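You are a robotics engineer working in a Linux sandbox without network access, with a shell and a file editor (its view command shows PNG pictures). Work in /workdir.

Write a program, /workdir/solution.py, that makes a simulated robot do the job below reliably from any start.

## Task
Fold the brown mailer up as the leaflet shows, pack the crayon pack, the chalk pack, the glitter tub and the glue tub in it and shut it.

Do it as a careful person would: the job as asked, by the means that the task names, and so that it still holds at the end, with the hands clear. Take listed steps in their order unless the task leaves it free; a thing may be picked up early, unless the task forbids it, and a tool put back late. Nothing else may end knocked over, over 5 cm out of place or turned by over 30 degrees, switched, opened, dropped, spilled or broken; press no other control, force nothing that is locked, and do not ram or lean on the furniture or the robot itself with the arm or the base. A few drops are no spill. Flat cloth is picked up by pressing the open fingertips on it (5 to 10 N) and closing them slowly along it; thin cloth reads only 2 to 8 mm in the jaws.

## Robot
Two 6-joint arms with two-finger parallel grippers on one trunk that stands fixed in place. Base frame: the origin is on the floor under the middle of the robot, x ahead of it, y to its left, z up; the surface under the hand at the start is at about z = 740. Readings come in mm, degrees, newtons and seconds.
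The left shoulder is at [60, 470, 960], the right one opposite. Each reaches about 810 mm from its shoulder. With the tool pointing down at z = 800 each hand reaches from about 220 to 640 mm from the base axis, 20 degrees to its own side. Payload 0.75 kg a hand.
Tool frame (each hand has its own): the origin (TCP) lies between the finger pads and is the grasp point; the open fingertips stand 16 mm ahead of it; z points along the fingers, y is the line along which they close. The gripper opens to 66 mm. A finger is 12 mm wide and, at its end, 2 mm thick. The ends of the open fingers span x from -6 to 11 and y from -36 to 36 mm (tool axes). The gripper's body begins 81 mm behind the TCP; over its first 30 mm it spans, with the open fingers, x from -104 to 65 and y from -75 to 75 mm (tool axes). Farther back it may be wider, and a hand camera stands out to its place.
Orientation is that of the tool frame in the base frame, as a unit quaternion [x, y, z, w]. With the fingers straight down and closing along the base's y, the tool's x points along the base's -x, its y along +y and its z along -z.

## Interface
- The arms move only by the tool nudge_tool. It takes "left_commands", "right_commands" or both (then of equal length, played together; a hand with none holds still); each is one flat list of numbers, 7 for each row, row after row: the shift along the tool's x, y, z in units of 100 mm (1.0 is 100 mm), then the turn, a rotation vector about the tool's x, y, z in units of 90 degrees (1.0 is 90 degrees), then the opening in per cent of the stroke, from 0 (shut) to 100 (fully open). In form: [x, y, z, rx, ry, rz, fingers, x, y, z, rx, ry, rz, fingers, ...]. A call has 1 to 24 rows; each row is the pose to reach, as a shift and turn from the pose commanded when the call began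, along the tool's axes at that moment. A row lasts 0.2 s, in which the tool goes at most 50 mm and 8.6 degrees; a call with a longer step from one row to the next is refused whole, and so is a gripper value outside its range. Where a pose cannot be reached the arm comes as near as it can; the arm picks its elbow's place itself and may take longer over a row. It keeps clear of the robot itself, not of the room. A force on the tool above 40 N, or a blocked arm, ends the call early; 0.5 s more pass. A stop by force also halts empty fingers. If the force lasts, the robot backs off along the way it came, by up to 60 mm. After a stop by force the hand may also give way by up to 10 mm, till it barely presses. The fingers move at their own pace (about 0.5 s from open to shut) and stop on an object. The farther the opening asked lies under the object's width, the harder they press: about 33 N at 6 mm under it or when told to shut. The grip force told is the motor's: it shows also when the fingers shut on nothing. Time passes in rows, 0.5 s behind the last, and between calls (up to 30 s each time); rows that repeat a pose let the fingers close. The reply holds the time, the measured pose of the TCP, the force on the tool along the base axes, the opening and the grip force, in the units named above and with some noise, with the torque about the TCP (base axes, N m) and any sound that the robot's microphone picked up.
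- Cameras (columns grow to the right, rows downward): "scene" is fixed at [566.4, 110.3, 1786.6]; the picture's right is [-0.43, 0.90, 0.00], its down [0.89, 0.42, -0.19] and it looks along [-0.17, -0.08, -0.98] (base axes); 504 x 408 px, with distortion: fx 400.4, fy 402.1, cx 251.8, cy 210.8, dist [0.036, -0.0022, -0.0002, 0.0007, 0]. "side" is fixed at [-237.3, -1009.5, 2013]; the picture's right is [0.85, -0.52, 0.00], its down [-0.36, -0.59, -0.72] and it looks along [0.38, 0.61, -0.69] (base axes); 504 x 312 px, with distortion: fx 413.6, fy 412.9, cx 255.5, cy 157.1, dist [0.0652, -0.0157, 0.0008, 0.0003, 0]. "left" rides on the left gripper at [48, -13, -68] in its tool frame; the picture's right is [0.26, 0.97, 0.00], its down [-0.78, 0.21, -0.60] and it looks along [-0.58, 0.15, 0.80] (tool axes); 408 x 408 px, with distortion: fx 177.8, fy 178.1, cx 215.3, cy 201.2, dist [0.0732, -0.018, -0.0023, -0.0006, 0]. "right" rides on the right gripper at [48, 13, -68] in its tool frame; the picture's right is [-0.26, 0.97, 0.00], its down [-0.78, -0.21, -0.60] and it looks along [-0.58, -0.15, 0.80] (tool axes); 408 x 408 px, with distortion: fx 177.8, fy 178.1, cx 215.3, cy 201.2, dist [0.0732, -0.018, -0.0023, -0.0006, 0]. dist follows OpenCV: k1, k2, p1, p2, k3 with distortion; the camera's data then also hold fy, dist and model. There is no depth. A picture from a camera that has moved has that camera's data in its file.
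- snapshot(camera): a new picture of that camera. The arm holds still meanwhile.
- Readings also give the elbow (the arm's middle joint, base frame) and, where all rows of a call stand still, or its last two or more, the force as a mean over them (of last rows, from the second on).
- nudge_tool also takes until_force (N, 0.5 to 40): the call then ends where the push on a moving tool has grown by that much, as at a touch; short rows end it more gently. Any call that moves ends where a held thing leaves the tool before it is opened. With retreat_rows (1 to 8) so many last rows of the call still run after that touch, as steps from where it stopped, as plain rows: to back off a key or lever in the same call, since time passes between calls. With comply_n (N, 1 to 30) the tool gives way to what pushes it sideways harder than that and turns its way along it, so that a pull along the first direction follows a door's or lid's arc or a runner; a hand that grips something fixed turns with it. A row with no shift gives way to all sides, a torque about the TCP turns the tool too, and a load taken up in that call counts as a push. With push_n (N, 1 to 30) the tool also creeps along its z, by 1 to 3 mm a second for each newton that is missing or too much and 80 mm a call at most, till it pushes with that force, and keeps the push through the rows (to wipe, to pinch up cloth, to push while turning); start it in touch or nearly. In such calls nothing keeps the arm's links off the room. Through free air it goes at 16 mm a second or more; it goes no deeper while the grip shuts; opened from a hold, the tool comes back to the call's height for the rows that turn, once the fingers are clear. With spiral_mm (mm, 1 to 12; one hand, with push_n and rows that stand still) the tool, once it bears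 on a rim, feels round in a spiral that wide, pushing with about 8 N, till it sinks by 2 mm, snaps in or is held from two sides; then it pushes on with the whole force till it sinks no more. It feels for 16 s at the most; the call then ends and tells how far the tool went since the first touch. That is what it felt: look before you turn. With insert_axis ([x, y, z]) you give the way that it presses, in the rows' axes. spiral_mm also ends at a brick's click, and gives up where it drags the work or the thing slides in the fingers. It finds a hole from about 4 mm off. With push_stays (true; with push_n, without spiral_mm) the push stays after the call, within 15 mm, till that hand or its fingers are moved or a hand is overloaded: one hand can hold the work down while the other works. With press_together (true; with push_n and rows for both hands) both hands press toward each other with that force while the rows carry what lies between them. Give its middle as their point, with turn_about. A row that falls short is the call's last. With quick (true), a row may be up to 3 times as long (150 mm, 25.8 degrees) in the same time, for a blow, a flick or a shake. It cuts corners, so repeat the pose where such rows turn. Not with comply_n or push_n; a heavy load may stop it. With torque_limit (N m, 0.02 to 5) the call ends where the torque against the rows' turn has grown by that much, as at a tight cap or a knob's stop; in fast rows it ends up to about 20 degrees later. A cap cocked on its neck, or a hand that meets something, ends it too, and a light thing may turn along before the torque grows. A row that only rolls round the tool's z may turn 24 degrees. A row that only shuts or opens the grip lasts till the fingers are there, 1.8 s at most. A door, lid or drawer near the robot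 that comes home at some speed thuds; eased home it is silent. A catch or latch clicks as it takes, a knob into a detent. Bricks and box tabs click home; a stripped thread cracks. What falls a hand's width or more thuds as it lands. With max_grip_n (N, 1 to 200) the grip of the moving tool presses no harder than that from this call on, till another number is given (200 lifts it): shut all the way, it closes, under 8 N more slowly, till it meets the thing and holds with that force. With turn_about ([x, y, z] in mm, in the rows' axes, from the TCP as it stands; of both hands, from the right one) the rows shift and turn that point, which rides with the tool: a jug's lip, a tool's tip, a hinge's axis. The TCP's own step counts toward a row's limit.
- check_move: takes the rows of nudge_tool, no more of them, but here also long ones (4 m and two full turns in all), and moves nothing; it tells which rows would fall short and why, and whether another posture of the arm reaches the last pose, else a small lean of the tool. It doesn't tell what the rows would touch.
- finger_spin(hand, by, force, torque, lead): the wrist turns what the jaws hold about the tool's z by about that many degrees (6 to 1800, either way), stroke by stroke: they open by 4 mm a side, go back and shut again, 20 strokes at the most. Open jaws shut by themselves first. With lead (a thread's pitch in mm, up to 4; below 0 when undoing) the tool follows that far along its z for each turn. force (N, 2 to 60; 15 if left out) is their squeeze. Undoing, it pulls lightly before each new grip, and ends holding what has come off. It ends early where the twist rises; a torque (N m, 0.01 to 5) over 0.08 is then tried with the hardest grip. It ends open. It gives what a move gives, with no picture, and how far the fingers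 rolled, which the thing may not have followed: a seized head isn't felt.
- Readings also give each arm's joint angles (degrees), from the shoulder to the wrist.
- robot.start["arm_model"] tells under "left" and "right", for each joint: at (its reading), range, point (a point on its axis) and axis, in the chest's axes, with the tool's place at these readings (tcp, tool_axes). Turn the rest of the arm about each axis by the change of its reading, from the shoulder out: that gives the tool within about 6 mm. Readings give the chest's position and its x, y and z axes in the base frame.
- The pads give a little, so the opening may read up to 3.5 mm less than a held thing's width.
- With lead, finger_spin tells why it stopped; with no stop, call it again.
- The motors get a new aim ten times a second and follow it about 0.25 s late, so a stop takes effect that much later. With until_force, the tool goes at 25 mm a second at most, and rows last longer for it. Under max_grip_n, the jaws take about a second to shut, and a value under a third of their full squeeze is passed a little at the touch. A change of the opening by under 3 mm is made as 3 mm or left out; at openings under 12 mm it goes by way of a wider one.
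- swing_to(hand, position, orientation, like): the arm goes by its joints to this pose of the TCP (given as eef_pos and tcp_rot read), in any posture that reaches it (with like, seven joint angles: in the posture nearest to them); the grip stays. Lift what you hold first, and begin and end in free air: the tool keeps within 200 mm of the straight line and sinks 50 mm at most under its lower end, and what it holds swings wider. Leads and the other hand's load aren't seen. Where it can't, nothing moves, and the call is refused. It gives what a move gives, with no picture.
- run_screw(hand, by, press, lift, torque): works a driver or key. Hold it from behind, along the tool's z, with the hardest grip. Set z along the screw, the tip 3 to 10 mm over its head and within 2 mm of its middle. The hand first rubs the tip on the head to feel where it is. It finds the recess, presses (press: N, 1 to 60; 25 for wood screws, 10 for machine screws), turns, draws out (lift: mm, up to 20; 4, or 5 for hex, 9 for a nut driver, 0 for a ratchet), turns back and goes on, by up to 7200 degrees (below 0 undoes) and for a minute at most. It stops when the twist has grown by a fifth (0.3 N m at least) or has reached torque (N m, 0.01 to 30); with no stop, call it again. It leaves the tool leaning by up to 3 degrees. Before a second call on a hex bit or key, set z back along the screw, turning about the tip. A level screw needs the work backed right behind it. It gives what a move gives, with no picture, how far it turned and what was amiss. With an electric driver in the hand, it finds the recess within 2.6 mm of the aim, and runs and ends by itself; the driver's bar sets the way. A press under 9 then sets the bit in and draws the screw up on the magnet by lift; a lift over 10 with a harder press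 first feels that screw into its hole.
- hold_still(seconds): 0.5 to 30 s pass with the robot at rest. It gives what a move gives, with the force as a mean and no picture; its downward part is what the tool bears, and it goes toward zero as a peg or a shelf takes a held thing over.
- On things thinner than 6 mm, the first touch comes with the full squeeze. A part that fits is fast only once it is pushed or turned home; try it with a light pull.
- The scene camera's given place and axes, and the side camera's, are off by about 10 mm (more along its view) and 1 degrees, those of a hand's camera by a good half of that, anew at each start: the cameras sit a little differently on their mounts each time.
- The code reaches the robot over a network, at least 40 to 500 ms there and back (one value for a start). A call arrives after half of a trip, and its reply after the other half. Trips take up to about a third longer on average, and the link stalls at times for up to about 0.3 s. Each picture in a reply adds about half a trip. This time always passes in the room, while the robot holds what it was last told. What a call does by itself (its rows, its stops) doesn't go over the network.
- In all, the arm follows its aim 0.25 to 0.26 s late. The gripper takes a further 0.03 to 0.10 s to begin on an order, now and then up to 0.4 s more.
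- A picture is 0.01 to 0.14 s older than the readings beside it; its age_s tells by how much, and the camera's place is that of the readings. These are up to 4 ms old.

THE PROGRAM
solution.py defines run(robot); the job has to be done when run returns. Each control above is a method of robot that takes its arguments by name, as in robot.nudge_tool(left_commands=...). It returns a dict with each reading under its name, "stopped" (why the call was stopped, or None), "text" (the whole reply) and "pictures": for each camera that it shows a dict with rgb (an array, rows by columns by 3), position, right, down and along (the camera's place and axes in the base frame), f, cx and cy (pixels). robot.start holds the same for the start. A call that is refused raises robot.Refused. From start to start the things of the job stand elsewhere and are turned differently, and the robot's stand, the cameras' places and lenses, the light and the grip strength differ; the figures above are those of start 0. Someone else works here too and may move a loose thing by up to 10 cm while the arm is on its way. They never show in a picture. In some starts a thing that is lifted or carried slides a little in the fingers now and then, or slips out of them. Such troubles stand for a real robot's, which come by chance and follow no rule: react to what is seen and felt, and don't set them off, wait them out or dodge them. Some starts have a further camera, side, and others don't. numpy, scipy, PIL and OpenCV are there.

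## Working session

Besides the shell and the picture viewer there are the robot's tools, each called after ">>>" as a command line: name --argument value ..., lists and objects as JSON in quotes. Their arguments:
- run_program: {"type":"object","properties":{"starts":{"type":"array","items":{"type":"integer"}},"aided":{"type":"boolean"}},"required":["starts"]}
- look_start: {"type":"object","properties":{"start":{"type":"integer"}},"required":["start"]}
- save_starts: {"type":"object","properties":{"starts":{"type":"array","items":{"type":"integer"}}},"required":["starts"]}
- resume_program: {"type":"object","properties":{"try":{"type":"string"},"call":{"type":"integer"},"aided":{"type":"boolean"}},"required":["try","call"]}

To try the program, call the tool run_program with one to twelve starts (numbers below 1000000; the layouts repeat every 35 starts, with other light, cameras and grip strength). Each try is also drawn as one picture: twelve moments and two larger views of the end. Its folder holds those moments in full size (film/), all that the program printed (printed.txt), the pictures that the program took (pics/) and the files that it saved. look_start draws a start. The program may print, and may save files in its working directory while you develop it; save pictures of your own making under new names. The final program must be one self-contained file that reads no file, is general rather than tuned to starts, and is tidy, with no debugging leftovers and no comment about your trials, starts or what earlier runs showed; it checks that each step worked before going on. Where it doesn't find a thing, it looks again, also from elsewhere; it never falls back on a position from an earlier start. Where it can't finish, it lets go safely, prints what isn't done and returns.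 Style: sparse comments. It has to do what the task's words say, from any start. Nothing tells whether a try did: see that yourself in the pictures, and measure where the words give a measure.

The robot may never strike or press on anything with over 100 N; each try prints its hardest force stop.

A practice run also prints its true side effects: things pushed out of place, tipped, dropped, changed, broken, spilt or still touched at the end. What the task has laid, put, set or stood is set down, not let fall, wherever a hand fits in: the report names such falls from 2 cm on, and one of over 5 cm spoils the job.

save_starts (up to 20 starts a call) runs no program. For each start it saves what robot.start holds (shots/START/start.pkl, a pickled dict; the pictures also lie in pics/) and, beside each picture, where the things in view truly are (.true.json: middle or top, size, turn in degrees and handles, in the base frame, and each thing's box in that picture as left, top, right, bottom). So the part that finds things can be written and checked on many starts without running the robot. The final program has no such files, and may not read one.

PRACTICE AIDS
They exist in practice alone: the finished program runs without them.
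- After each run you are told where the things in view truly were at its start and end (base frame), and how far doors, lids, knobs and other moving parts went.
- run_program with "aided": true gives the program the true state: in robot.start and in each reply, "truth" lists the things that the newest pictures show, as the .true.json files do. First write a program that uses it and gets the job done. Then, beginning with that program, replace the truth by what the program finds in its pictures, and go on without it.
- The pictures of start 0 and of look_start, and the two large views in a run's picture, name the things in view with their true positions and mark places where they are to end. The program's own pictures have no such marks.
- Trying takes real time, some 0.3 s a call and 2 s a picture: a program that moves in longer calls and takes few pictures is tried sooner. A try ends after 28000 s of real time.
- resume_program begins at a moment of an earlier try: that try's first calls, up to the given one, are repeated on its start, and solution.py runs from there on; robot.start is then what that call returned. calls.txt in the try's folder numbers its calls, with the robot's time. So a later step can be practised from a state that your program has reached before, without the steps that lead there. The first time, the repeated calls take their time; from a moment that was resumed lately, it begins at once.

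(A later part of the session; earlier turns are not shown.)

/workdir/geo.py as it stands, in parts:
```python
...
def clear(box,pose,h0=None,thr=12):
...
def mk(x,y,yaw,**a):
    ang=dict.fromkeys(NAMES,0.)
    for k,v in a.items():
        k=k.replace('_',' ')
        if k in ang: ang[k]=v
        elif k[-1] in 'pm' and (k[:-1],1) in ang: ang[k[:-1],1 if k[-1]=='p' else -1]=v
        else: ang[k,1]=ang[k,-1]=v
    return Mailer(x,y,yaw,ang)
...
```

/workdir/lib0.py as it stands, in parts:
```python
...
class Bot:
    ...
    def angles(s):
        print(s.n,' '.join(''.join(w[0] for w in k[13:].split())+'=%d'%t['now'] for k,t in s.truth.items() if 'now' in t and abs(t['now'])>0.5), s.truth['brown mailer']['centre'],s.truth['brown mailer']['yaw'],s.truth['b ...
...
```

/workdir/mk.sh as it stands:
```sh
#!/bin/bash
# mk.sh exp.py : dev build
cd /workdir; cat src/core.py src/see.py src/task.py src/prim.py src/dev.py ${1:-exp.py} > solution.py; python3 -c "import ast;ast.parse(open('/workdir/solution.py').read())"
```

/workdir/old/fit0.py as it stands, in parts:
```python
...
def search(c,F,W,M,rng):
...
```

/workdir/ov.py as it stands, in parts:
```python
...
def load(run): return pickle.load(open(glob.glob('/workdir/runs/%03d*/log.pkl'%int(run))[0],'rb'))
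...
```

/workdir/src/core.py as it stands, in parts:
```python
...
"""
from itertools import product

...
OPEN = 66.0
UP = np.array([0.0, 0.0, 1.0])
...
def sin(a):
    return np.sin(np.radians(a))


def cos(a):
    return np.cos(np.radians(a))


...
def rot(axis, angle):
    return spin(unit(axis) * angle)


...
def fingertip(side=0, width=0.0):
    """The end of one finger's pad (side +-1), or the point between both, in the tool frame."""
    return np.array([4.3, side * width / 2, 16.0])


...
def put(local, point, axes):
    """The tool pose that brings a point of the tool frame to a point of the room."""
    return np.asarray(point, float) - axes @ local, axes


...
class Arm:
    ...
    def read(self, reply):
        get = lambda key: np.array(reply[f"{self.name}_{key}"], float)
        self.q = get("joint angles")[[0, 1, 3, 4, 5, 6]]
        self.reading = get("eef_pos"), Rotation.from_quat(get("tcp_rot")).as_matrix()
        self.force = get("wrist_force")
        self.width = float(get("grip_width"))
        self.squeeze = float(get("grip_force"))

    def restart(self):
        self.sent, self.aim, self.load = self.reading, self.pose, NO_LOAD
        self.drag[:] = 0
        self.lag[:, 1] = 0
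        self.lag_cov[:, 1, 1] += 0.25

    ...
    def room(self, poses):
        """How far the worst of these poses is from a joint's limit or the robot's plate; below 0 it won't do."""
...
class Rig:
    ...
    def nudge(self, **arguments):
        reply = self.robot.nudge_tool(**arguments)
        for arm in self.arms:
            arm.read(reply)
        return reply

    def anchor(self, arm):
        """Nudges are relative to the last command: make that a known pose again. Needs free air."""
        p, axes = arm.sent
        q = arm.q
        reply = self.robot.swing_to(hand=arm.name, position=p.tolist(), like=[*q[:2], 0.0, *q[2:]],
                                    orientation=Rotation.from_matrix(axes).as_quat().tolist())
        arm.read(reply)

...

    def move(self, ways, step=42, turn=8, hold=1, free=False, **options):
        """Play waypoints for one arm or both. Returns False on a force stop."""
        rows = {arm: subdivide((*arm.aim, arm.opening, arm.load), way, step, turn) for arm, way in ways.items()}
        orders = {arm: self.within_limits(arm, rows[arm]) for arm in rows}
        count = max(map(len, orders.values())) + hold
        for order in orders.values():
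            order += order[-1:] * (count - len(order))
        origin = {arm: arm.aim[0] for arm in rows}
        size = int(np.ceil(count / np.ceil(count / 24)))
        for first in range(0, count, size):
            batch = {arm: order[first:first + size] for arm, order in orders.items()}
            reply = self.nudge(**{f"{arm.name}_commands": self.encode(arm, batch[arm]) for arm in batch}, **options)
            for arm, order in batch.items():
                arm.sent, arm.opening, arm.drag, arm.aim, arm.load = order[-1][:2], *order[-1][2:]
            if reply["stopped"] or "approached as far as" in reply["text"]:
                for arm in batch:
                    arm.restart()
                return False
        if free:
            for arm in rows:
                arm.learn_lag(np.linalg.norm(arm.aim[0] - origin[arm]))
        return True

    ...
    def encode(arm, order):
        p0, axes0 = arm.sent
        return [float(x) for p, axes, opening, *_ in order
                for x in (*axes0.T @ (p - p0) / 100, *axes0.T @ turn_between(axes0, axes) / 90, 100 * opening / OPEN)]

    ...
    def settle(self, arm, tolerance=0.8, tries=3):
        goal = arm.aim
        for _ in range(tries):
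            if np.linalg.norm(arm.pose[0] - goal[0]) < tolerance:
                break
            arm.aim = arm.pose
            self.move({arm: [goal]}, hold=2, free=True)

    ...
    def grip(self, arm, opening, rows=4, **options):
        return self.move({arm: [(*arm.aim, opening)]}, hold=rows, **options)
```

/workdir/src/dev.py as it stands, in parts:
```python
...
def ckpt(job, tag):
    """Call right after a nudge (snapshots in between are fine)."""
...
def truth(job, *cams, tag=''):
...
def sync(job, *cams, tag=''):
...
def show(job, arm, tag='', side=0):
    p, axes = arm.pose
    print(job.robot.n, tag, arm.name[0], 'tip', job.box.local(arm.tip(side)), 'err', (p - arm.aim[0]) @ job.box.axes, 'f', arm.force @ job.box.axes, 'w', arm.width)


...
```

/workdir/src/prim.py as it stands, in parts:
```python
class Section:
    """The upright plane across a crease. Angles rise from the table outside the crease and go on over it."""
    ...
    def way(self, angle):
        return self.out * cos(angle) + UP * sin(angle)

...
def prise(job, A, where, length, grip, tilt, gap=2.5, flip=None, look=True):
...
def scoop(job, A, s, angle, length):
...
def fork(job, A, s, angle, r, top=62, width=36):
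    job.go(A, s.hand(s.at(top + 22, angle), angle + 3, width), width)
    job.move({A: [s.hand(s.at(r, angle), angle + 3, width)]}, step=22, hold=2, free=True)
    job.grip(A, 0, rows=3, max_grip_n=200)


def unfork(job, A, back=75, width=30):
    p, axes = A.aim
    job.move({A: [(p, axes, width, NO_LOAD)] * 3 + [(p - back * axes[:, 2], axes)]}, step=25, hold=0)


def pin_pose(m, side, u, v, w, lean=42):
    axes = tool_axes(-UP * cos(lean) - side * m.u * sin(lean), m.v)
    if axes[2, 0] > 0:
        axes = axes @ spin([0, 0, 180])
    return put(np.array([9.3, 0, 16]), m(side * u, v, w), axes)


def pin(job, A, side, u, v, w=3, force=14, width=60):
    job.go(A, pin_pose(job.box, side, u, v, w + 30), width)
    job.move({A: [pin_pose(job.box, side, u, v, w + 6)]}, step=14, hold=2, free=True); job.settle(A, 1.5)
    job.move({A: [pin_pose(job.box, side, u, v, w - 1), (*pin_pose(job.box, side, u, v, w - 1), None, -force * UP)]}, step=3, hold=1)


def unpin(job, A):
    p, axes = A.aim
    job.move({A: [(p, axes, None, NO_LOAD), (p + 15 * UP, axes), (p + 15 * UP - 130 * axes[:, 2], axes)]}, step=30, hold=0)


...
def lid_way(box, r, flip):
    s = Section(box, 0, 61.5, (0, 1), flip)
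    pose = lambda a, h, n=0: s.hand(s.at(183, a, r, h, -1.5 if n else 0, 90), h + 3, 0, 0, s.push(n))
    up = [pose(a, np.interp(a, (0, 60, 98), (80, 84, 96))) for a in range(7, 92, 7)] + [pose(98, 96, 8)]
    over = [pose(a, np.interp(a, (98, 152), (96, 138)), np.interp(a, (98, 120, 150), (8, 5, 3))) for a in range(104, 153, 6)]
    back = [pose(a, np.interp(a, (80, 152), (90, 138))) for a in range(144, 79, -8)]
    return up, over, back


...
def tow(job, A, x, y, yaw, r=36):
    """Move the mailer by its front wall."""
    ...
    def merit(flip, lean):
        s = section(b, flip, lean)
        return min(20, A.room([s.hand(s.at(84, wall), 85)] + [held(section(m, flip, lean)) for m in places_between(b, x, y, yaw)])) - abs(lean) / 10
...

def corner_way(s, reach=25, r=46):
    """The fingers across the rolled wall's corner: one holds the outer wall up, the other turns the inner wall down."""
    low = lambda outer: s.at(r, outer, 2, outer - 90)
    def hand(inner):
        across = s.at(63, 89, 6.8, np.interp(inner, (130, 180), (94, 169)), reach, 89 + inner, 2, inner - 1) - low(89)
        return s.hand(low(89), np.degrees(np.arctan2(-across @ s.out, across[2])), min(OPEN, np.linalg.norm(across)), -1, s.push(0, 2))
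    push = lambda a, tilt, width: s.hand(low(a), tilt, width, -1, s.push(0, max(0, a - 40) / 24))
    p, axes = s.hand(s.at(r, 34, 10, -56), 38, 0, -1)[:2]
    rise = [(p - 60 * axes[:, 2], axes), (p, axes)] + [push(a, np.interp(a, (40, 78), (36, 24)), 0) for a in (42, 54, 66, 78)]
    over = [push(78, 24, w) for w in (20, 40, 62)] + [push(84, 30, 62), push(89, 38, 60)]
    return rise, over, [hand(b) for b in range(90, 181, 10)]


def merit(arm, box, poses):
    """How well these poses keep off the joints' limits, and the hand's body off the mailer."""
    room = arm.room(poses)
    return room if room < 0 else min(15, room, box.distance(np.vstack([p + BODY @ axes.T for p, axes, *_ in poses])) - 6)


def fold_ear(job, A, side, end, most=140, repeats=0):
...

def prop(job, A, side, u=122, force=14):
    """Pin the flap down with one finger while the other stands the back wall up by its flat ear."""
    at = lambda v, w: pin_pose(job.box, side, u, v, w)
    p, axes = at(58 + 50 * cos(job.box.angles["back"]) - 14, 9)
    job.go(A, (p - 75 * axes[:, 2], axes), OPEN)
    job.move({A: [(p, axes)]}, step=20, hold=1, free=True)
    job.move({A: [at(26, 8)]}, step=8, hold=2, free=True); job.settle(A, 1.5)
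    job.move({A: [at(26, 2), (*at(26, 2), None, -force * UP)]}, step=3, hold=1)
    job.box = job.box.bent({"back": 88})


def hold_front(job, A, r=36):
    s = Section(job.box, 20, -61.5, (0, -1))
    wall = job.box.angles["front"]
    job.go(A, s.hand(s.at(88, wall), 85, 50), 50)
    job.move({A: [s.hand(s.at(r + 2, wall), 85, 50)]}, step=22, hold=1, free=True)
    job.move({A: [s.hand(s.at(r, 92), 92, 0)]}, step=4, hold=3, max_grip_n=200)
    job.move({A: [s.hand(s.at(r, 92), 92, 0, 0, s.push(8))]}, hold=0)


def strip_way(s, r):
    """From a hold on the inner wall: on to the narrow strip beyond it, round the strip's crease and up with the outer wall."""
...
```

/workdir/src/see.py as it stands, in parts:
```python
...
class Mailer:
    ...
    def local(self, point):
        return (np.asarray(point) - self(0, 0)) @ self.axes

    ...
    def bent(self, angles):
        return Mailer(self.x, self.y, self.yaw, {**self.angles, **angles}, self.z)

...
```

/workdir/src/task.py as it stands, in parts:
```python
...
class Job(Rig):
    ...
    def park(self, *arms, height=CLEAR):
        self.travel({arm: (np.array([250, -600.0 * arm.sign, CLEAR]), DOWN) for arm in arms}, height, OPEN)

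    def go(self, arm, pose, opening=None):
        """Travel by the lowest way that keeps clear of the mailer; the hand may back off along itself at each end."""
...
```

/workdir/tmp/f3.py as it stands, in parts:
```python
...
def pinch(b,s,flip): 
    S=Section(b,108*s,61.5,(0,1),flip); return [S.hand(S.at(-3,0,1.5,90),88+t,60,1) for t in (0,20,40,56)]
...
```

```bash
cd /workdir
python3 - <<'E'
s=open('src/prim.py').read()
a=s.index('def prop'); b=s.index('def hold_front')
s=s[:a]+'''def prop_pose(m, side, wall, w):
    """The open hand across the flat back ear: one fingertip over the flap, the other finger's edge behind the ear."""
    axes = rot(-UP * cos(42) - side * m.u * sin(42), 20 * side) @ pin_pose(m, side, 0, 0, 0)[1]
    rear = np.sign(axes[:, 1] @ m.v)
    p = put(np.array([9.3, -rear * OPEN / 2, 16]), m(side * 124, 0, w), axes)[0]
    depth = np.arange(75)
    u, v, h = m.local(p + np.column_stack([-0.7 - 0.365 * depth, rear * (OPEN / 2 + 0.1 * depth), 16 - depth]) @ axes.T).T
    return p - m.v * (v - 63 - h / np.tan(np.radians(wall)))[h < 60].min(), axes


def prop(job, A, side, wall=91, force=14):
    """Pin the flap down with one finger while the other stands the back wall up by its flat ear."""
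    at = lambda wall, w: prop_pose(job.box, side, wall, w)
    p, axes = at(job.box.angles["back"] - 9, 9)
    job.go(A, (p - 80 * axes[:, 2], axes), OPEN)
    job.move({A: [(p, axes)]}, step=20, hold=1, free=True)
    job.move({A: [at(wall, 8)]}, step=8, hold=2, free=True); job.settle(A, 1.5)
    job.move({A: [at(wall, 2), (*at(wall, 2), None, -force * UP)]}, step=3, hold=1)
    job.box = job.box.bent({"back": 88})


'''+s[b:]
open('src/prim.py','w').write(s)
E
cat > exp.py <<'E'
def experiment(job, tag):
    L, R = job.arms
    job.anchor(L)
    if tag != 'held':
        hold_front(job, L)
        unpin(job, R); job.anchor(R); sync(job, 'right', 'scene', tag='free')
        prop(job, R, -1); show(job, R); unfork(job, L, 60, 44)
        sync(job, 'right', 'left', 'scene', tag='held'); ckpt(job, 'held')
    s = Section(job.box, 103.3, -22, (1, 0), -1, 8)
    rise, over, shut = corner_way(s, 16)
    job.go(L, rise[0], 0)
    for part in (rise[1:] + over, shut[:3], shut[3:6], (shut[4:1:-1] + shut[3:6]) * 3, shut[6:8]):
        job.move({L: part}, step=8, hold=3, max_grip_n=15); show(job, L, '%.0f' % L.squeeze, s.flip); truth(job, 'left', 'right', 'scene')
    ckpt(job, 'pinched')
E
./mk.sh; cat > tmp/g5.py <<'E'
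exec(open('/workdir/geo.py').read())
b=mk(386,214,84,front=81,back=89,innerm=16,lid=6,tuck=15)
for wall,w in ((47,9),(91,2)):
    p,ax=prop_pose(b,-1,wall,w); print([b.local(p+ax@fingertip(s,66)) for s in (1,-1)],R.room([(p,ax)]),clear(b.bent({'back':max(56,wall-2)}),(p,ax),h0=8))
E
python3 tmp/g5.py
```

```text
[array([-137.3,  102.8,   -3. ]), array([-120.5,   40.8,   12.1])] 9.741938551014211 cam/inner- 6, f+/table -2
[array([-137.3,   61.4,  -10. ]), array([-120.5,   -0.6,    5.1])] 13.668687044694266 d405/wing- 0, cam/inner- 1, f+/table -9, f+/outer- 0, f+/back ear- 0, f-/table 7
```

```bash
cd /workdir && sed -i 's/side \* m.u \* sin(42), 20 \* side) @ pin_pose/side * m.u * sin(42), -20 * side) @ pin_pose/' src/prim.py && ./mk.sh && python3 tmp/g5.py
```

```text
[array([-103.7,  120.9,   27.2]), array([-120.5,   58.8,   12.1])] 9.766922600123564 rail/wing- 0, f+/wing- 0
[array([-103.7,   64.8,   20.2]), array([-120.5,    2.8,    5.1])] 15.363749206973775 rail/wing- 1, cam/inner- 12, f+/back ear- 0, f+/wing- 0, f-/table 6, f-/outer- 2
```

```bash
cd /workdir && python3 - <<'E'
s=open('src/prim.py').read()
s=s.replace("def prop_pose(m, side, wall, w):","def prop_pose(m, side, wall, w, u=136, roll=16, lean=46):")
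s=s.replace("rot(-UP * cos(42) - side * m.u * sin(42), -20 * side) @ pin_pose(m, side, 0, 0, 0)[1]","rot(UP * cos(lean) + side * m.u * sin(lean), roll * side) @ pin_pose(m, side, 0, 0, 0, lean)[1]").replace("m(side * 124, 0, w), axes)[0]","m(side * u, 0, w), axes)[0]").replace("[h < 60].min()","[(h < 60) & (abs(u) < 155)].min()")
open('src/prim.py','w').write(s)
E
./mk.sh; cat > tmp/g5.py <<'E'
exec(open('/workdir/geo.py').read())
b=mk(386,214,84,front=81,back=89,innerm=16,lid=6,tuck=15)
for u,roll,lean in ((130,16,42),(136,16,42),(130,16,46),(136,16,46),(130,20,48),(124,16,48)):
  for wall,w in ((47,9),(91,2)):
    p,ax=prop_pose(b,-1,wall,w,u,roll,lean); print(u,roll,lean,b.local(p+ax@fingertip(1,66)),round(R.room([(p,ax)])),clear(b.bent({'back':max(56,wall-2)}),(p,ax),h0=8))
E
python3 tmp/g5.py
```

```text
130 16 42 [-112.9  120.    24.4] 9 rail/wing- 4, f+/wing- 0
130 16 42 [-112.9   64.    17.4] 15 rail/wing- 11, cam/inner- 8, f+/back ear- 0, f-/table 6, f-/outer- 2
136 16 42 [-118.9  120.    24.4] 9 rail/wing- 9, f+/wing- 0
136 16 42 [-118.9   64.    17.4] 15 cam/inner- 9, f+/back ear- 0, f-/table 6, f-/outer- 2
130 16 46 [-114.   120.4   25.5] 9 rail/wing- 11, f+/wing- 0
130 16 46 [-114.    64.    18.5] 14 cam/inner- 1, f+/back ear- 0, f-/table 5, f-/outer- 1
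136 16 46 [-120.   120.4   25.5] 9 
136 16 46 [-120.    64.    18.5] 14 cam/inner- 4, f+/back ear- 0, f-/table 5, f-/outer- 1
130 20 48 [-111.8  120.9   29.3] 9 rail/wing- 10, f+/wing- 0, f-/table 12
130 20 48 [-111.8   64.8   22.3] 14 cam/inner- 0, f+/back ear- 0, f-/table 5, f-/outer- 1
124 16 48 [-108.6  119.7   26.1] 9 rail/wing- 9, f+/wing- 0
124 16 48 [-108.6   64.    19.1] 14 cam/inner- 0, f+/back ear- 0, f-/table 5, f-/outer- 1
```

```bash
cd /workdir && sed -i 's/u=136, roll=16, lean=46/u=137, roll=16, lean=43/' src/prim.py && ./mk.sh
```

```text
(no output)
```

>>> resume_program --try "058_start27" --call 232 --aided true

```text
start 27: the program ran to its end; ended at 522 s after 33 calls; force stops 0; side effects: kit box left back ear is still touched; kit box right inner is still touched; kit box left side is still touched; picture: runs/059_start27/film.png
truly, at the start (base frame, mm): brown mailer middle [369.0, 146.0, 741.0], turned -89.0 degrees; crayon pack middle [561.0, -310.0, 753.0], turned -171.0 degrees; brown mailer inside top [373.0, 146.0, 743.0], turned -89.0 degrees; chalk pack middle [481.0, -317.0, 753.0], turned -176.0 degrees; glitter tub middle [551.0, -210.0, 756.0], turned -174.0 degrees; glue tub middle [472.0, -218.0, 756.0], turned -174.0 degrees; brown mailer right outer wall middle [371.0, 11.0, 741.0], turned to 0.0 degrees (shut 90.0, open 0.0); brown mailer right wall top middle [372.0, -23.0, 741.0], turned to 0.0 degrees (shut 90.0, open 0.0); brown mailer right front ear middle [280.0, 17.0, 741.0], turned to -0.0 degrees (shut 90.0, open 0.0); brown mailer right inner wall middle [373.0, -58.0, 741.0], turned to 0.0 degrees (shut 90.0, open 0.0); brown mailer right back ear middle [463.0, 21.0, 741.0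], turned to 0.0 degrees (shut 90.0, open 0.0); brown mailer front wall middle [276.0, 145.0, 741.0], turned to 0.0 degrees (shut 90.0, open 0.0); brown mailer back wall middle [462.0, 148.0, 741.0], turned to -0.0 degrees (shut 90.0, open 0.0); brown mailer right lid wing middle [556.0, 34.0, 741.0], turned to 0.0 degrees (shut 90.0, open 0.0); brown mailer lid middle [553.0, 150.0, 741.0], turned to -0.0 degrees (shut 90.0, open 0.0); brown mailer left outer wall middle [366.0, 281.0, 741.0], turned to 0.0 degrees (shut 90.0, open 0.0)
truly, at the end (base frame, mm): brown mailer middle [383.0, 212.0, 741.0], turned 84.0 degrees; crayon pack middle [561.0, -310.0, 753.0], turned -171.0 degrees; brown mailer inside top [379.0, 212.0, 743.0], turned 84.0 degrees; chalk pack middle [481.0, -317.0, 753.0], turned -176.0 degrees; glitter tub middle [551.0, -210.0, 756.0], turned -174.0 degrees; glue tub middle [472.0, -218.0, 756.0], turned -174.0 degrees; brown mailer left back ear middle [310.0, 92.0, 772.0], turned to 10.9 degrees (shut 90.0, open 0.0); brown mailer right wall top middle [393.0, 310.0, 806.0], turned to 55.3 degrees (shut 90.0, open 0.0); brown mailer left outer wall middle [370.0, 78.0, 741.0], turned to -0.0 degrees (shut 90.0, open 0.0); brown mailer right front ear middle [437.0, 302.0, 778.0], turned to 100.9 degrees (shut 90.0, open 0.0); brown mailer left wall top middle [367.0, 43.0, 742.0], turned to 0.9 degrees (shut 90.0, open 0.0); brown mailer right inner wall middle [390.0, 277.0, 811.0], turned to 28.4 degrees (shut 90.0, open 0.0); brown mailer right outer wall middle [394.0, 314.0, 773.0], turned to 91.5 degrees (shut 90.0, open 0.0); brown mailer left inner wall middle [364.0, 10.0, 751.0], turned to 16.2 degrees (shut 90.0, open 0.0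); brown mailer right back ear middle [354.0, 312.0, 776.0], turned to 97.6 degrees (shut 90.0, open 0.0); brown mailer left front ear middle [441.0, 78.0, 770.0], turned to -1.0 degrees (shut 90.0, open 0.0)
truly, parts that move: brown mailer right outer wall turns from 90 (shut) to 0 (open) degrees: 0 at the start, 0 to 91.5 on the way, 91.5 at the end; brown mailer right wall top turns from 90 (shut) to 0 (open) degrees: 0 at the start, 0 to 75.4 on the way, 55.3 at the end; brown mailer right front ear turns from 90 (shut) to 0 (open) degrees: -0 at the start, -1 to 100.9 on the way, 100.9 at the end; brown mailer right inner wall turns from 90 (shut) to 0 (open) degrees: 0 at the start, 0 to 32.7 on the way, 28.4 at the end; brown mailer right back ear turns from 90 (shut) to 0 (open) degrees: 0 at the start, -1.2 to 98 on the way, 97.6 at the end; brown mailer front wall turns from 90 (shut) to 0 (open) degrees: 0 at the start, 0 to 92.2 on the way, 80.7 at the end; brown mailer back wall turns from 90 (shut) to 0 (open) degrees: -0 at the start, -0 to 81.1 on the way, 81.1 at the end; brown mailer right lid wing turns from 90 (shut) to 0 (open) degrees: 0 at the start, 0 to 0.6 on the way, 0.6 at the end
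resumed raised gap 0.4
241 free row=36 rwt=39 rfe=88 riw=13 rbe=67 fw=92 bw=56 liw=16 lwt=1 lfe=-1 | [383.0, 212.0, 741.0] 84.0 0
248  r tip [-127.9   31.9   11.3] err [-1.  -0.2 -0.2] f [ 5.9 -0.8 17. ] w 65.5
252 held rfe=70 fw=81 bw=81 l=5 liw=16 lwt=1 lfe=-1 lbe=12 llw=1 | [383.0, 212.0, 741.0] 84.0 0
CKPT held call 253 t 501
257 0 l tip [ 70.3 -23.   94.2] err [ 0.3 -0.9 -0.8] f [  3.1 -10.1  -7.3] w 59.0
260  row=88 rwt=40 rfe=91 riw=18 rbe=89 low=1 liw=16 lwt=1 lfe=-1 lbe=13 | [383.0, 212.0, 744.0] 84.0 1
261 4 l tip [ 87.8 -23.2  70.3] err [-0.4 -1.1  1.4] f [ 3.1 -6.2  0.2] w 28.3
264  row=89 rwt=56 rfe=96 riw=30 rbe=90 liw=16 lwt=1 lfe=-1 lbe=12 | [383.0, 212.0, 741.0] 84.0 0
STOP 265 stopped in row 6 (left hand): the held thing left the tool; the commanded pose is now the measured one
Traceback (most recent call last):
  File "solution.py", line 1224, in run
    experiment(job, tag)
    ~~~~~~~~~~^^^^^^^^^^
  File "solution.py", line 1240, in experiment
    job.move({L: part}, step=8, hold=3, max_grip_n=15); show(job, L, '%.0f' % L.squeeze, s.flip); truth(job, 'left', 'right', 'scene')
    ~~~~~~~~^^^^^^^^^^^^^^^^^^^^^^^^^^^^^^^^^^^^^^^^^^
  File "solution.py", line 1216, in logged_move
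    if not ok: raise Failed('force stop')
               ^^^^^^^^^^^^^^^^^^^^^^^^^^
<run_path>.Failed: force stop
```

```bash
cd /workdir; cut -c1-150 runs/045_start27/printed.txt | tail -14; sed -n '/^def experiment/,$p' runs/045_start27/solution.py | cut -c1-170; cut -c1-130 runs/051_start27/printed.txt | tail -12
```

```text
  File "solution.py", line 1116, in experiment
    pin(job, R, 1, 185, 0)
    ~~~^^^^^^^^^^^^^^^^^^^
  File "solution.py", line 885, in pin
    job.travel({A: pin_pose(job.box, side, u, v, w + 45)}, TABLE + 150, width)
    ~~~~~~~~~~^^^^^^^^^^^^^^^^^^^^^^^^^^^^^^^^^^^^^^^^^^^^^^^^^^^^^^^^^^^^^^^^
  File "solution.py", line 315, in travel
    if not self.move(ways, hold=3, free=True):
           ~~~~~~~~~^^^^^^^^^^^^^^^^^^^^^^^^^
  File "solution.py", line 1089, in logged_move
    if not ok: raise Failed('force stop')
               ^^^^^^^^^^^^^^^^^^^^^^^^^^
<run_path>.Failed: force stop

def experiment(job, tag):
    L, R = job.arms
    job.anchor(L); job.anchor(R)
    if tag == 'back up':
        pin(job, R, 1, 185, 0); show(job, R, 'pin')
        down, back = press(job, L, (-30, 61.5, (0, 1)), 52, 60, 171, ((60, 130, 170), (35, 85, 90)))
        job.move({L: [(L.aim[0] + [60, 200, 0], L.aim[1])]}, hold=0)
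        job.travel({L: down[0][:2]}, 0, 0)
        job.move({L: down[1:9]}, step=14, hold=1); truth(job, 'left', 'scene')
        job.move({L: down[9:]}, step=10, hold=2); show(job, L); truth(job, 'left', 'scene')
        job.move({L: back}, step=18, hold=0); unpin(job, R)
        sync(job, 'left', 'scene', tag='set')
        job.move({L: [(L.aim[0] + [0, 200, 60], L.aim[1])]}, hold=0)
        tow(job, L, 412, 225, -88)
        sync(job, 'left', 'scene', tag='towed')
        pin(job, R, 1, 185, 0)
        down, back = press(job, L, (0, -61.5, (0, -1)), 48, 66, 173, ((60, 130, 170), (62, 75, 78)))
        job.travel({L: down[0][:2]}, 0, 0)
        job.move({L: down[1:]}, step=12, hold=2); show(job, L); truth(job, 'left', 'scene')
        job.move({L: back}, step=18, hold=0)
        sync(job, 'left', 'scene', tag='set'); ckpt(job, 'walls')
    for end in (-1, 1):
        into, fold, out = ear_way(job.box, -1, end, -1); print('ear', L.room(into + fold + out))
        job.travel({L: into[0][:2]}, TABLE + 130 if end < 0 else 0, 0)
        job.move({L: into[1:] + fold}, step=14, hold=1); truth(job, 'left', 'scene')
        job.move({L: out + [(out[-1][0] - 40 * out[-1][1][:, 2], out[-1][1])]}, step=20, hold=1)
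        sync(job, 'left', 'scene', tag='set')
    ckpt(job, 'ears')
resumed front up gap 0.2
100 set rfe=-1 rbe=1 fw=72 lfe=-1 | [365.0, 305.0, 742.0] -16.0 0
105 max 1 rfe=-7 rbe=1 fw=140 lfe=-7 | [367.0, 308.0, 741.0] -17.0 0
109 set rfe=-1 rbe=1 fw=77 lfe=-1 | [364.0, 302.0, 742.0] -15.0 0
116 max 3 rfe=-7 rbe=1 fw=140 lfe=-7 | [361.0, 305.0, 741.0] -16.0 0
120 set row=1 rfe=-1 rbe=1 fw=80 lfe=-1 | [357.0, 301.0, 742.0] -14.0 0
127 max 4 rfe=-6 rbe=1 fw=140 lfe=-6 | [358.0, 305.0, 741.0] -16.0 0
131 set row=1 rfe=-1 rbe=1 fw=81 lfe=-1 | [353.0, 300.0, 742.0] -13.0 0
142 max 8 rfe=-8 rbe=1 fw=141 lfe=-8 | [348.0, 301.0, 741.0] -13.0 0
146 set rfe=-1 rbe=1 fw=82 lfe=-1 | [344.0, 298.0, 742.0] -12.0 0
157 max 8 rfe=-7 rbe=1 fw=141 lfe=-7 | [341.0, 301.0, 741.0] -13.0 0
161 set rfe=-1 rbe=1 fw=85 lfe=1 | [342.0, 300.0, 742.0] -13.0 0
```

```bash
cd /workdir && cut -c1-150 runs/045_start27/printed.txt | head -12; sed -n '/^def experiment/,$p' runs/051_start27/solution.py | cut -c1-170; for r in 046 047; do cut -c1-130 runs/${r}_start27/printed.txt | head -14; done
```

```text
resumed back up gap 0.7
170 pin r tip [181.2  -0.2   6.1] err [-0.  -0.2  0.7] f [-2.5  1.6 17. ] w 59.9
press 6.425458619348738 (1, 35)
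176  rfe=-1 rbe=-1 bw=112 l=7 lbe=-1 | [320.0, 240.0, 742.0] -87.0 0
177  l tip [-29.7  32.7  30.4] err [ 0.  21.  14.1] f [-0.   8.1 20.3] w 0.0
179  rfe=-1 rbe=-10 bw=142 l=6 lbe=-10 | [319.0, 240.0, 741.0] -87.0 0
183 set bw=75 l=5 lbe=-1 tf=15 | [313.0, 240.0, 741.0] -85.0 0
tow 20.0 1 0
192 towed rbe=-1 rlw=18 l=38 liw=16 lfe=-1 lbe=-1 tf=9 | [282.0, 101.0, 742.0] -103.0 0
  TXT 193 right hand out of reach, approached as far as the arm can: row 9 (row 9: the arm would meet the robot's body; short by 3.0 mm and 0.0 degree
Traceback (most recent call last):
  File "solution.py", line 1097, in run
def experiment(job, tag):
    L, R = job.arms
    job.anchor(L)
    for cycles, low in ((1, 72), (3, 72), (4, 100), (8, 72), (8, 72)):
        sync(job, 'left', 'scene', tag='set')
        s = Section(job.box, 45, -61.5, (0, -1))
        fork(job, L, s, job.box.angles['front'], 26)
        way = swing(s, 26, 75, 140, 7)
        for _ in range(cycles - 1):
            way += swing(s, 26, 133, low, 3) + swing(s, 26, low + 7, 140, 7)
        job.move({L: way}, hold=2); truth(job, 'left', tag='max %d' % cycles)
        job.move({L: swing(s, 26, 133, 84, 0)}, hold=0); unfork(job, L, 65, 44)
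    sync(job, 'left', 'scene', tag='set')
resumed back up gap 0.7
press 6.425458619348738 (1, 35)
170  l tip [-29.1  30.1  46.5] err [0.7 5.4 6. ] f [ 0.2  7.9 -1.5] w 0.0
172  rfe=-1 rbe=-1 bw=130 l=7 lbe=-1 | [319.0, 240.0, 741.0] -87.0 0
176 set bw=67 l=5 lbe=-1 tf=15 | [320.0, 240.0, 742.0] -87.0 0
tow 20.0 1 0
STOP 179 stopped in row 4 (left hand): the force on the tool passed its limit at 45 N (the readings are from after the 
Traceback (most recent call last):
  File "solution.py", line 1153, in run
    experiment(job, tag)
    ~~~~~~~~~~^^^^^^^^^^
  File "solution.py", line 1167, in experiment
    tow(job, L, 412, 225, -90)
    ~~~^^^^^^^^^^^^^^^^^^^^^^^
resumed back up gap 0.7
press 6.425458619348738 (1, 35)
172  l tip [-33.2  24.8  40.4] err [-3.2  5.7  7.1] f [0.1 6.1 8.9] w 0.0
174  rfe=-1 rbe=-5 bw=138 l=6 lbe=-5 | [320.0, 240.0, 741.0] -87.0 0
178 set bw=72 l=5 lbe=-1 tf=15 | [319.0, 239.0, 741.0] -87.0 0
tow 20.0 1 0
187 towed rfe=-1 fw=72 bw=70 l=5 lfe=-1 | [410.0, 220.0, 741.0] -90.0 0
197 set rfe=-1 rbe=-1 liw=16 lfe=58 lbe=-1 | [410.0, 220.0, 741.0] -90.0 0
202 set rfe=-1 rbe=-1 liw=16 lbe=59 | [410.0, 220.0, 742.0] -90.0 0
CKPT ears call 203 t 401
213 set rfe=-1 rbe=-1 low=1 liw=43 lwt=1 lfe=58 lbe=59 | [409.0, 220.0, 742.0] -90.0 0
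press 15.0 (-1, 0)
215  l tip [-137.     1.6   15.6] err [-3.7  1.5  0.1] f [-3.4 -4.4  5.3] w 0.0
217  rfe=-1 rbe=-1 liw=151 lwt=10 lfe=76 lbe=75 | [409.0, 220.0, 742.0] -90.0 0
```

```bash
cd /workdir
cat > tmp/g5.py <<'E'
exec(open('/workdir/geo.py').read())
b=mk(386,214,84,front=81,back=89,innerm=16,lid=6,tuck=15)
for u,roll,lean in ((122,35,50),(126,35,48),(122,42,52),(128,28,46),(116,45,55)):
  for wall,w in ((50,9),(91,2)):
    p,ax=prop_pose(b,-1,wall,w,u,roll,lean); print(u,roll,lean,b.local(p+ax@fingertip(1,66)),round(R.room([(p,ax)])),clear(b.bent({'back':max(56,wall-2)}),(p,ax),h0=8))
E
python3 tmp/g5.py
```

```text
122 35 50 [-95.  118.2  41.1] 10 rail/wing- 0, f+/wing- 0, f-/table 11, f-/back ear- 0
122 35 50 [-95.   67.9  34.1] 13 rail/wing- 1, cam/inner- 7, f+/back 0, f+/back ear- 0, f+/wing- 0, f-/table 4, f-/outer- 0
126 35 48 [-97.9 117.6  40.2] 9 rail/wing- 0, f+/wing- 0, f-/table 11, f-/back ear- 0
126 35 48 [-97.9  68.   33.2] 13 rail/wing- 1, cam/inner- 9, f+/back 0, f+/back ear- 0, f+/wing- 0, f-/table 4, f-/outer- 0
122 42 52 [-92.5 118.   46.7] 11 rail/wing- 0, f+/wing- 0, f-/table 10, f-/back ear- 0
122 42 52 [-92.5  68.5  39.7] 14 rail/inner- 8, rail/wing- 2, f+/back 0, f+/back ear- 0, f+/wing- 0, f-/table 3, f-/outer- 0
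128 28 46 [-103.4  117.4   34.5] 9 rail/wing- 0, f+/wing- 0, f-/table 12
128 28 46 [-103.4   66.8   27.5] 13 rail/wing- 4, cam/inner- 7, f+/back ear- 0, f+/wing- 0, f-/table 5, f-/outer- 1
116 45 55 [-87.2 118.2  50.1] 13 rail/inner- 11, rail/wing- 0, f+/wing- 0, f-/table 9, f-/back ear- 0
116 45 55 [-87.2  68.5  43.1] 16 rail/inner- 4, rail/wing- 1, f+/back 0, f+/back ear- 0, f+/wing- 0, f-/table 2, f-/outer- 0
```

```bash
cd /workdir && python3 - <<'E'
s=open('src/core.py').read()
a=s.index("        size = int(np.ceil(count / np.ceil(count / 24)))"); b=s.index("        if free:\n            for arm in rows")
s=s[:a]+'''        first = 0
        while first < count:
            size = int(np.ceil((count - first) / np.ceil((count - first) / 24)))
            batch = {arm: order[first:first + size] for arm, order in orders.items()}
            reply = self.nudge(**{f"{arm.name}_commands": self.encode(arm, batch[arm]) for arm in batch}, **options)
            for arm, order in batch.items():
                arm.sent, arm.opening, arm.drag, arm.aim, arm.load = order[-1][:2], *order[-1][2:]
            slip = re.search(r"row (\\d+).*left the tool", reply["stopped"] or "")
            if slip and loose:
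                size = int(slip[1])
                for arm in batch:
                    arm.sent = arm.reading
            elif reply["stopped"] or "approached as far as" in reply["text"]:
                for arm in batch:
                    arm.restart()
                return False
            first += size
'''+s[b:]
s=s.replace("hold=1, free=False, **options):","hold=1, free=False, loose=True, **options):").replace("from itertools import product","import re\nfrom itertools import product")
open('src/core.py','w').write(s)
s=open('src/prim.py').read()
a=s.index('def corner_way'); b=s.index('def merit(arm')
s=s[:a]+'''def corner_way(s, side, reach=22, r=46):
    """The fingers across the rolled wall's corner: one holds the outer wall up, the other turns the inner wall down."""
    low = lambda outer: s.at(r, outer, 2, outer - 90)
    def hand(inner):
        across = s.at(63, 89, 6.8, np.interp(inner, (50, 120), (130, 175)), reach, 89 + inner, 2, inner - 1) - low(89)
        return s.hand(low(89), np.degrees(np.arctan2(-across @ s.out, across[2])), min(OPEN, np.linalg.norm(across)), -1,
                      s.push(1, np.interp(inner, (120, 160), (6, 2))))
    def push(outer, tilt, width, force, swung=0):
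        p, axes, *rest = s.hand(low(outer), tilt, width, -1, s.push(force / 6, force))
        turn = rot(UP, -25 * side * swung) @ rot(s.way(tilt), 70 * side * swung)
        return (low(outer) + turn @ (p - low(outer)), turn @ axes, *rest)
    p, axes = s.hand(s.at(r, 34, 10, -56), 38, 0, -1)[:2]
    rise = [(p - 60 * axes[:, 2], axes), (p, axes)] + [push(a, np.interp(a, (40, 78), (36, 24)), 0, (a - 40) / 24) for a in (42, 54, 66, 78)]
    over = [push(78, 24, w, 1.6) for w in (20, 40, 64)]
    turns = np.linspace(0, 1, 9)
    stand = [push(84, 24 + 18 * t, 64, 1.8, t) for t in turns] + [push(86, 42, w, 1.8, 1) for w in (52, 42, 34, 27, 27, 27)] + [push(89, 42, 26, 6, 1)] * 3
    back = [push(89, 42, w, 6, 1) for w in (45, 64)] + [push(89, 30 + 12 * t, 64, 6, t) for t in turns[::-1]]
    return rise + over, stand, back, [hand(b) for b in range(60, 181, 10)]


'''+s[b:]
s=s.replace("    return up, over, back\n","    return up, over + (over[-1:] + over[-2:1:-1] + over[3:]) * 4, back\n")
open('src/prim.py','w').write(s)
E
cat > exp.py <<'E'
def experiment(job, tag):
    L, R = job.arms
    job.anchor(L)
    steps = ['at S1', 'back up', 'B ears', 'raised', 'held']
    todo = lambda name: steps.index(tag) < steps.index(name)
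    if todo('back up'):
        prise(job, L, (-173.1, 0, (-1, 0)), 59.2, 11, 42, flip=-1)
        sync(job, 'left', 'scene', tag='prised')
        s = Section(job.box, 0, 244.3, (0, 1), job.flip)
        fork(job, L, s, 80, 36, top=44, width=50)
        job.anchor(R); pin(job, R, 1, 150, -8)
        up, over, back = lid_way(job.box, 36, job.flip)
        job.move({L: up}, step=25, hold=0); unpin(job, R)
        job.move({L: over + over[-1:] * 3 + back}, step=28, hold=0)
        unfork(job, L, 45); job.park(R, height=0)
        sync(job, 'left', 'scene', tag='set'); ckpt(job, 'back up')
    if todo('B ears'):
        tow(job, L, 385, 215, 85); sync(job, 'left', 'scene', tag='turned')
        pin(job, R, -1, 150, 0)
        prise(job, L, (173.1, -10, (1, 0)), 59.2, 11, 42, flip=-1)
        sync(job, 'left', 'scene', tag='prised')
        for end in (-1, 1):
            fold_ear(job, L, 1, end)
        sync(job, 'left', 'scene', tag='ears'); ckpt(job, 'B ears')
    if todo('raised'):
        s3 = Section(job.box, 173.1, 0, (1, 0), -1); s1 = Section(job.box, 103.3, 0, (1, 0), -1)
        r = scoop(job, L, s3, job.box.angles['inner', 1], 59.2)
        into, turn, up, ease = strip_way(s1, r)
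        job.move({L: into}, step=8, hold=2, free=True); job.settle(L); job.grip(L, 0)
        job.move({L: turn + up + ease}, step=14, hold=0); unfork(job, L, 75, 30)
        sync(job, 'left', 'scene', tag='raised'); ckpt(job, 'raised')
    if todo('held'):
        hold_front(job, L)
        unpin(job, R); job.anchor(R); sync(job, 'right', 'scene', tag='free')
        prop(job, R, -1, force=18); unfork(job, L, 60, 44)
        sync(job, 'right', 'left', 'scene', tag='held'); ckpt(job, 'held')
    s = Section(job.box, 103.3, -43, (1, 0), -1)
    rise, stand, back, shut = corner_way(s, 1)
    job.go(L, rise[0], 0)
    for part in (rise[1:] + stand, back, shut[:5], shut[5:8], shut[8:]):
        job.move({L: part}, step=8, hold=2, max_grip_n=15); show(job, L, '%.0f' % L.squeeze, s.flip); truth(job, 'left', 'right', 'scene')
    ckpt(job, 'pinched')
    job.grip(L, 0, max_grip_n=200); show(job, L, '%.0f' % L.squeeze); truth(job, 'left', 'scene')
    unfork(job, L, 70, 40)
    sync(job, 'left', 'scene', tag='set'); ckpt(job, 'rolled')
E
./mk.sh; cat > tmp/g5.py <<'E'
exec(open('/workdir/geo.py').read())
b=mk(386,214,84,front=89,back=88,innerm=16,lid=6,tuck=15,outerp=89,topp=39,innerp=16,front_earp=90,back_earp=90)
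s=Section(b,103.3,-43,(1,0),-1); P=corner_way(s,1)
print([[round(L.room([h])) for h in part] for part in P])
for h in P[1][::3]+P[2][::2]: print(b.local(h[0]+h[1]@fingertip(-1,h[2])),clear(b,h,h0=0))
print([clear(b.bent({('top',1):90,('inner',1):a-90}),h,h0=6) for h,a in zip(P[3][6::2],(120,140,160,180))])
E
python3 tmp/g5.py
```

```text
[[31, 26, 27, 26, 25, 24, 25, 27, 29], [29, 28, 28, 27, 26, 25, 24, 24, 23, 23, 24, 24, 24, 24, 24, 24, 24, 24], [24, 23, 23, 24, 25, 26, 28, 29, 30, 31, 32], [33, 36, 38, 40, 41, 42, 40, 40, 41, 41, 40, 38, 35]]
[ 84.1 -43.  105.5] 
[ 76.5 -66.1  96.4] 
[ 71.3 -83.5  77.9] 
[ 77.1 -82.3  60.5] f+/outer+ 0
[ 92.2 -63.4  54.1] f+/outer+ 0, f-/front 0
[ 90.4 -62.6  54.1] f+/outer+ 0, f+/front ear+ 1, f-/front 0
[ 78.9 -77.   58.9] f+/outer+ 0, f+/front ear+ 1
[ 67.4 -91.3  63.7] f+/outer+ 0, f+/front ear+ 1
[ 66.6 -83.2  77.7] f+/outer+ 0
[ 68.1 -72.2  89.9] f+/outer+ 0
[ 71.  -58.5  98.6] f+/outer+ 0
[ 74.1 -43.  102.9] f+/outer+ 0
['f+/outer+ 2', 'f+/outer+ 1', 'f+/outer+ 0, f+/top+ 1', 'f+/outer+ 0, f+/top+ 0, f+/inner+ 1, f+/front ear+ 0, f-/front 2']
```

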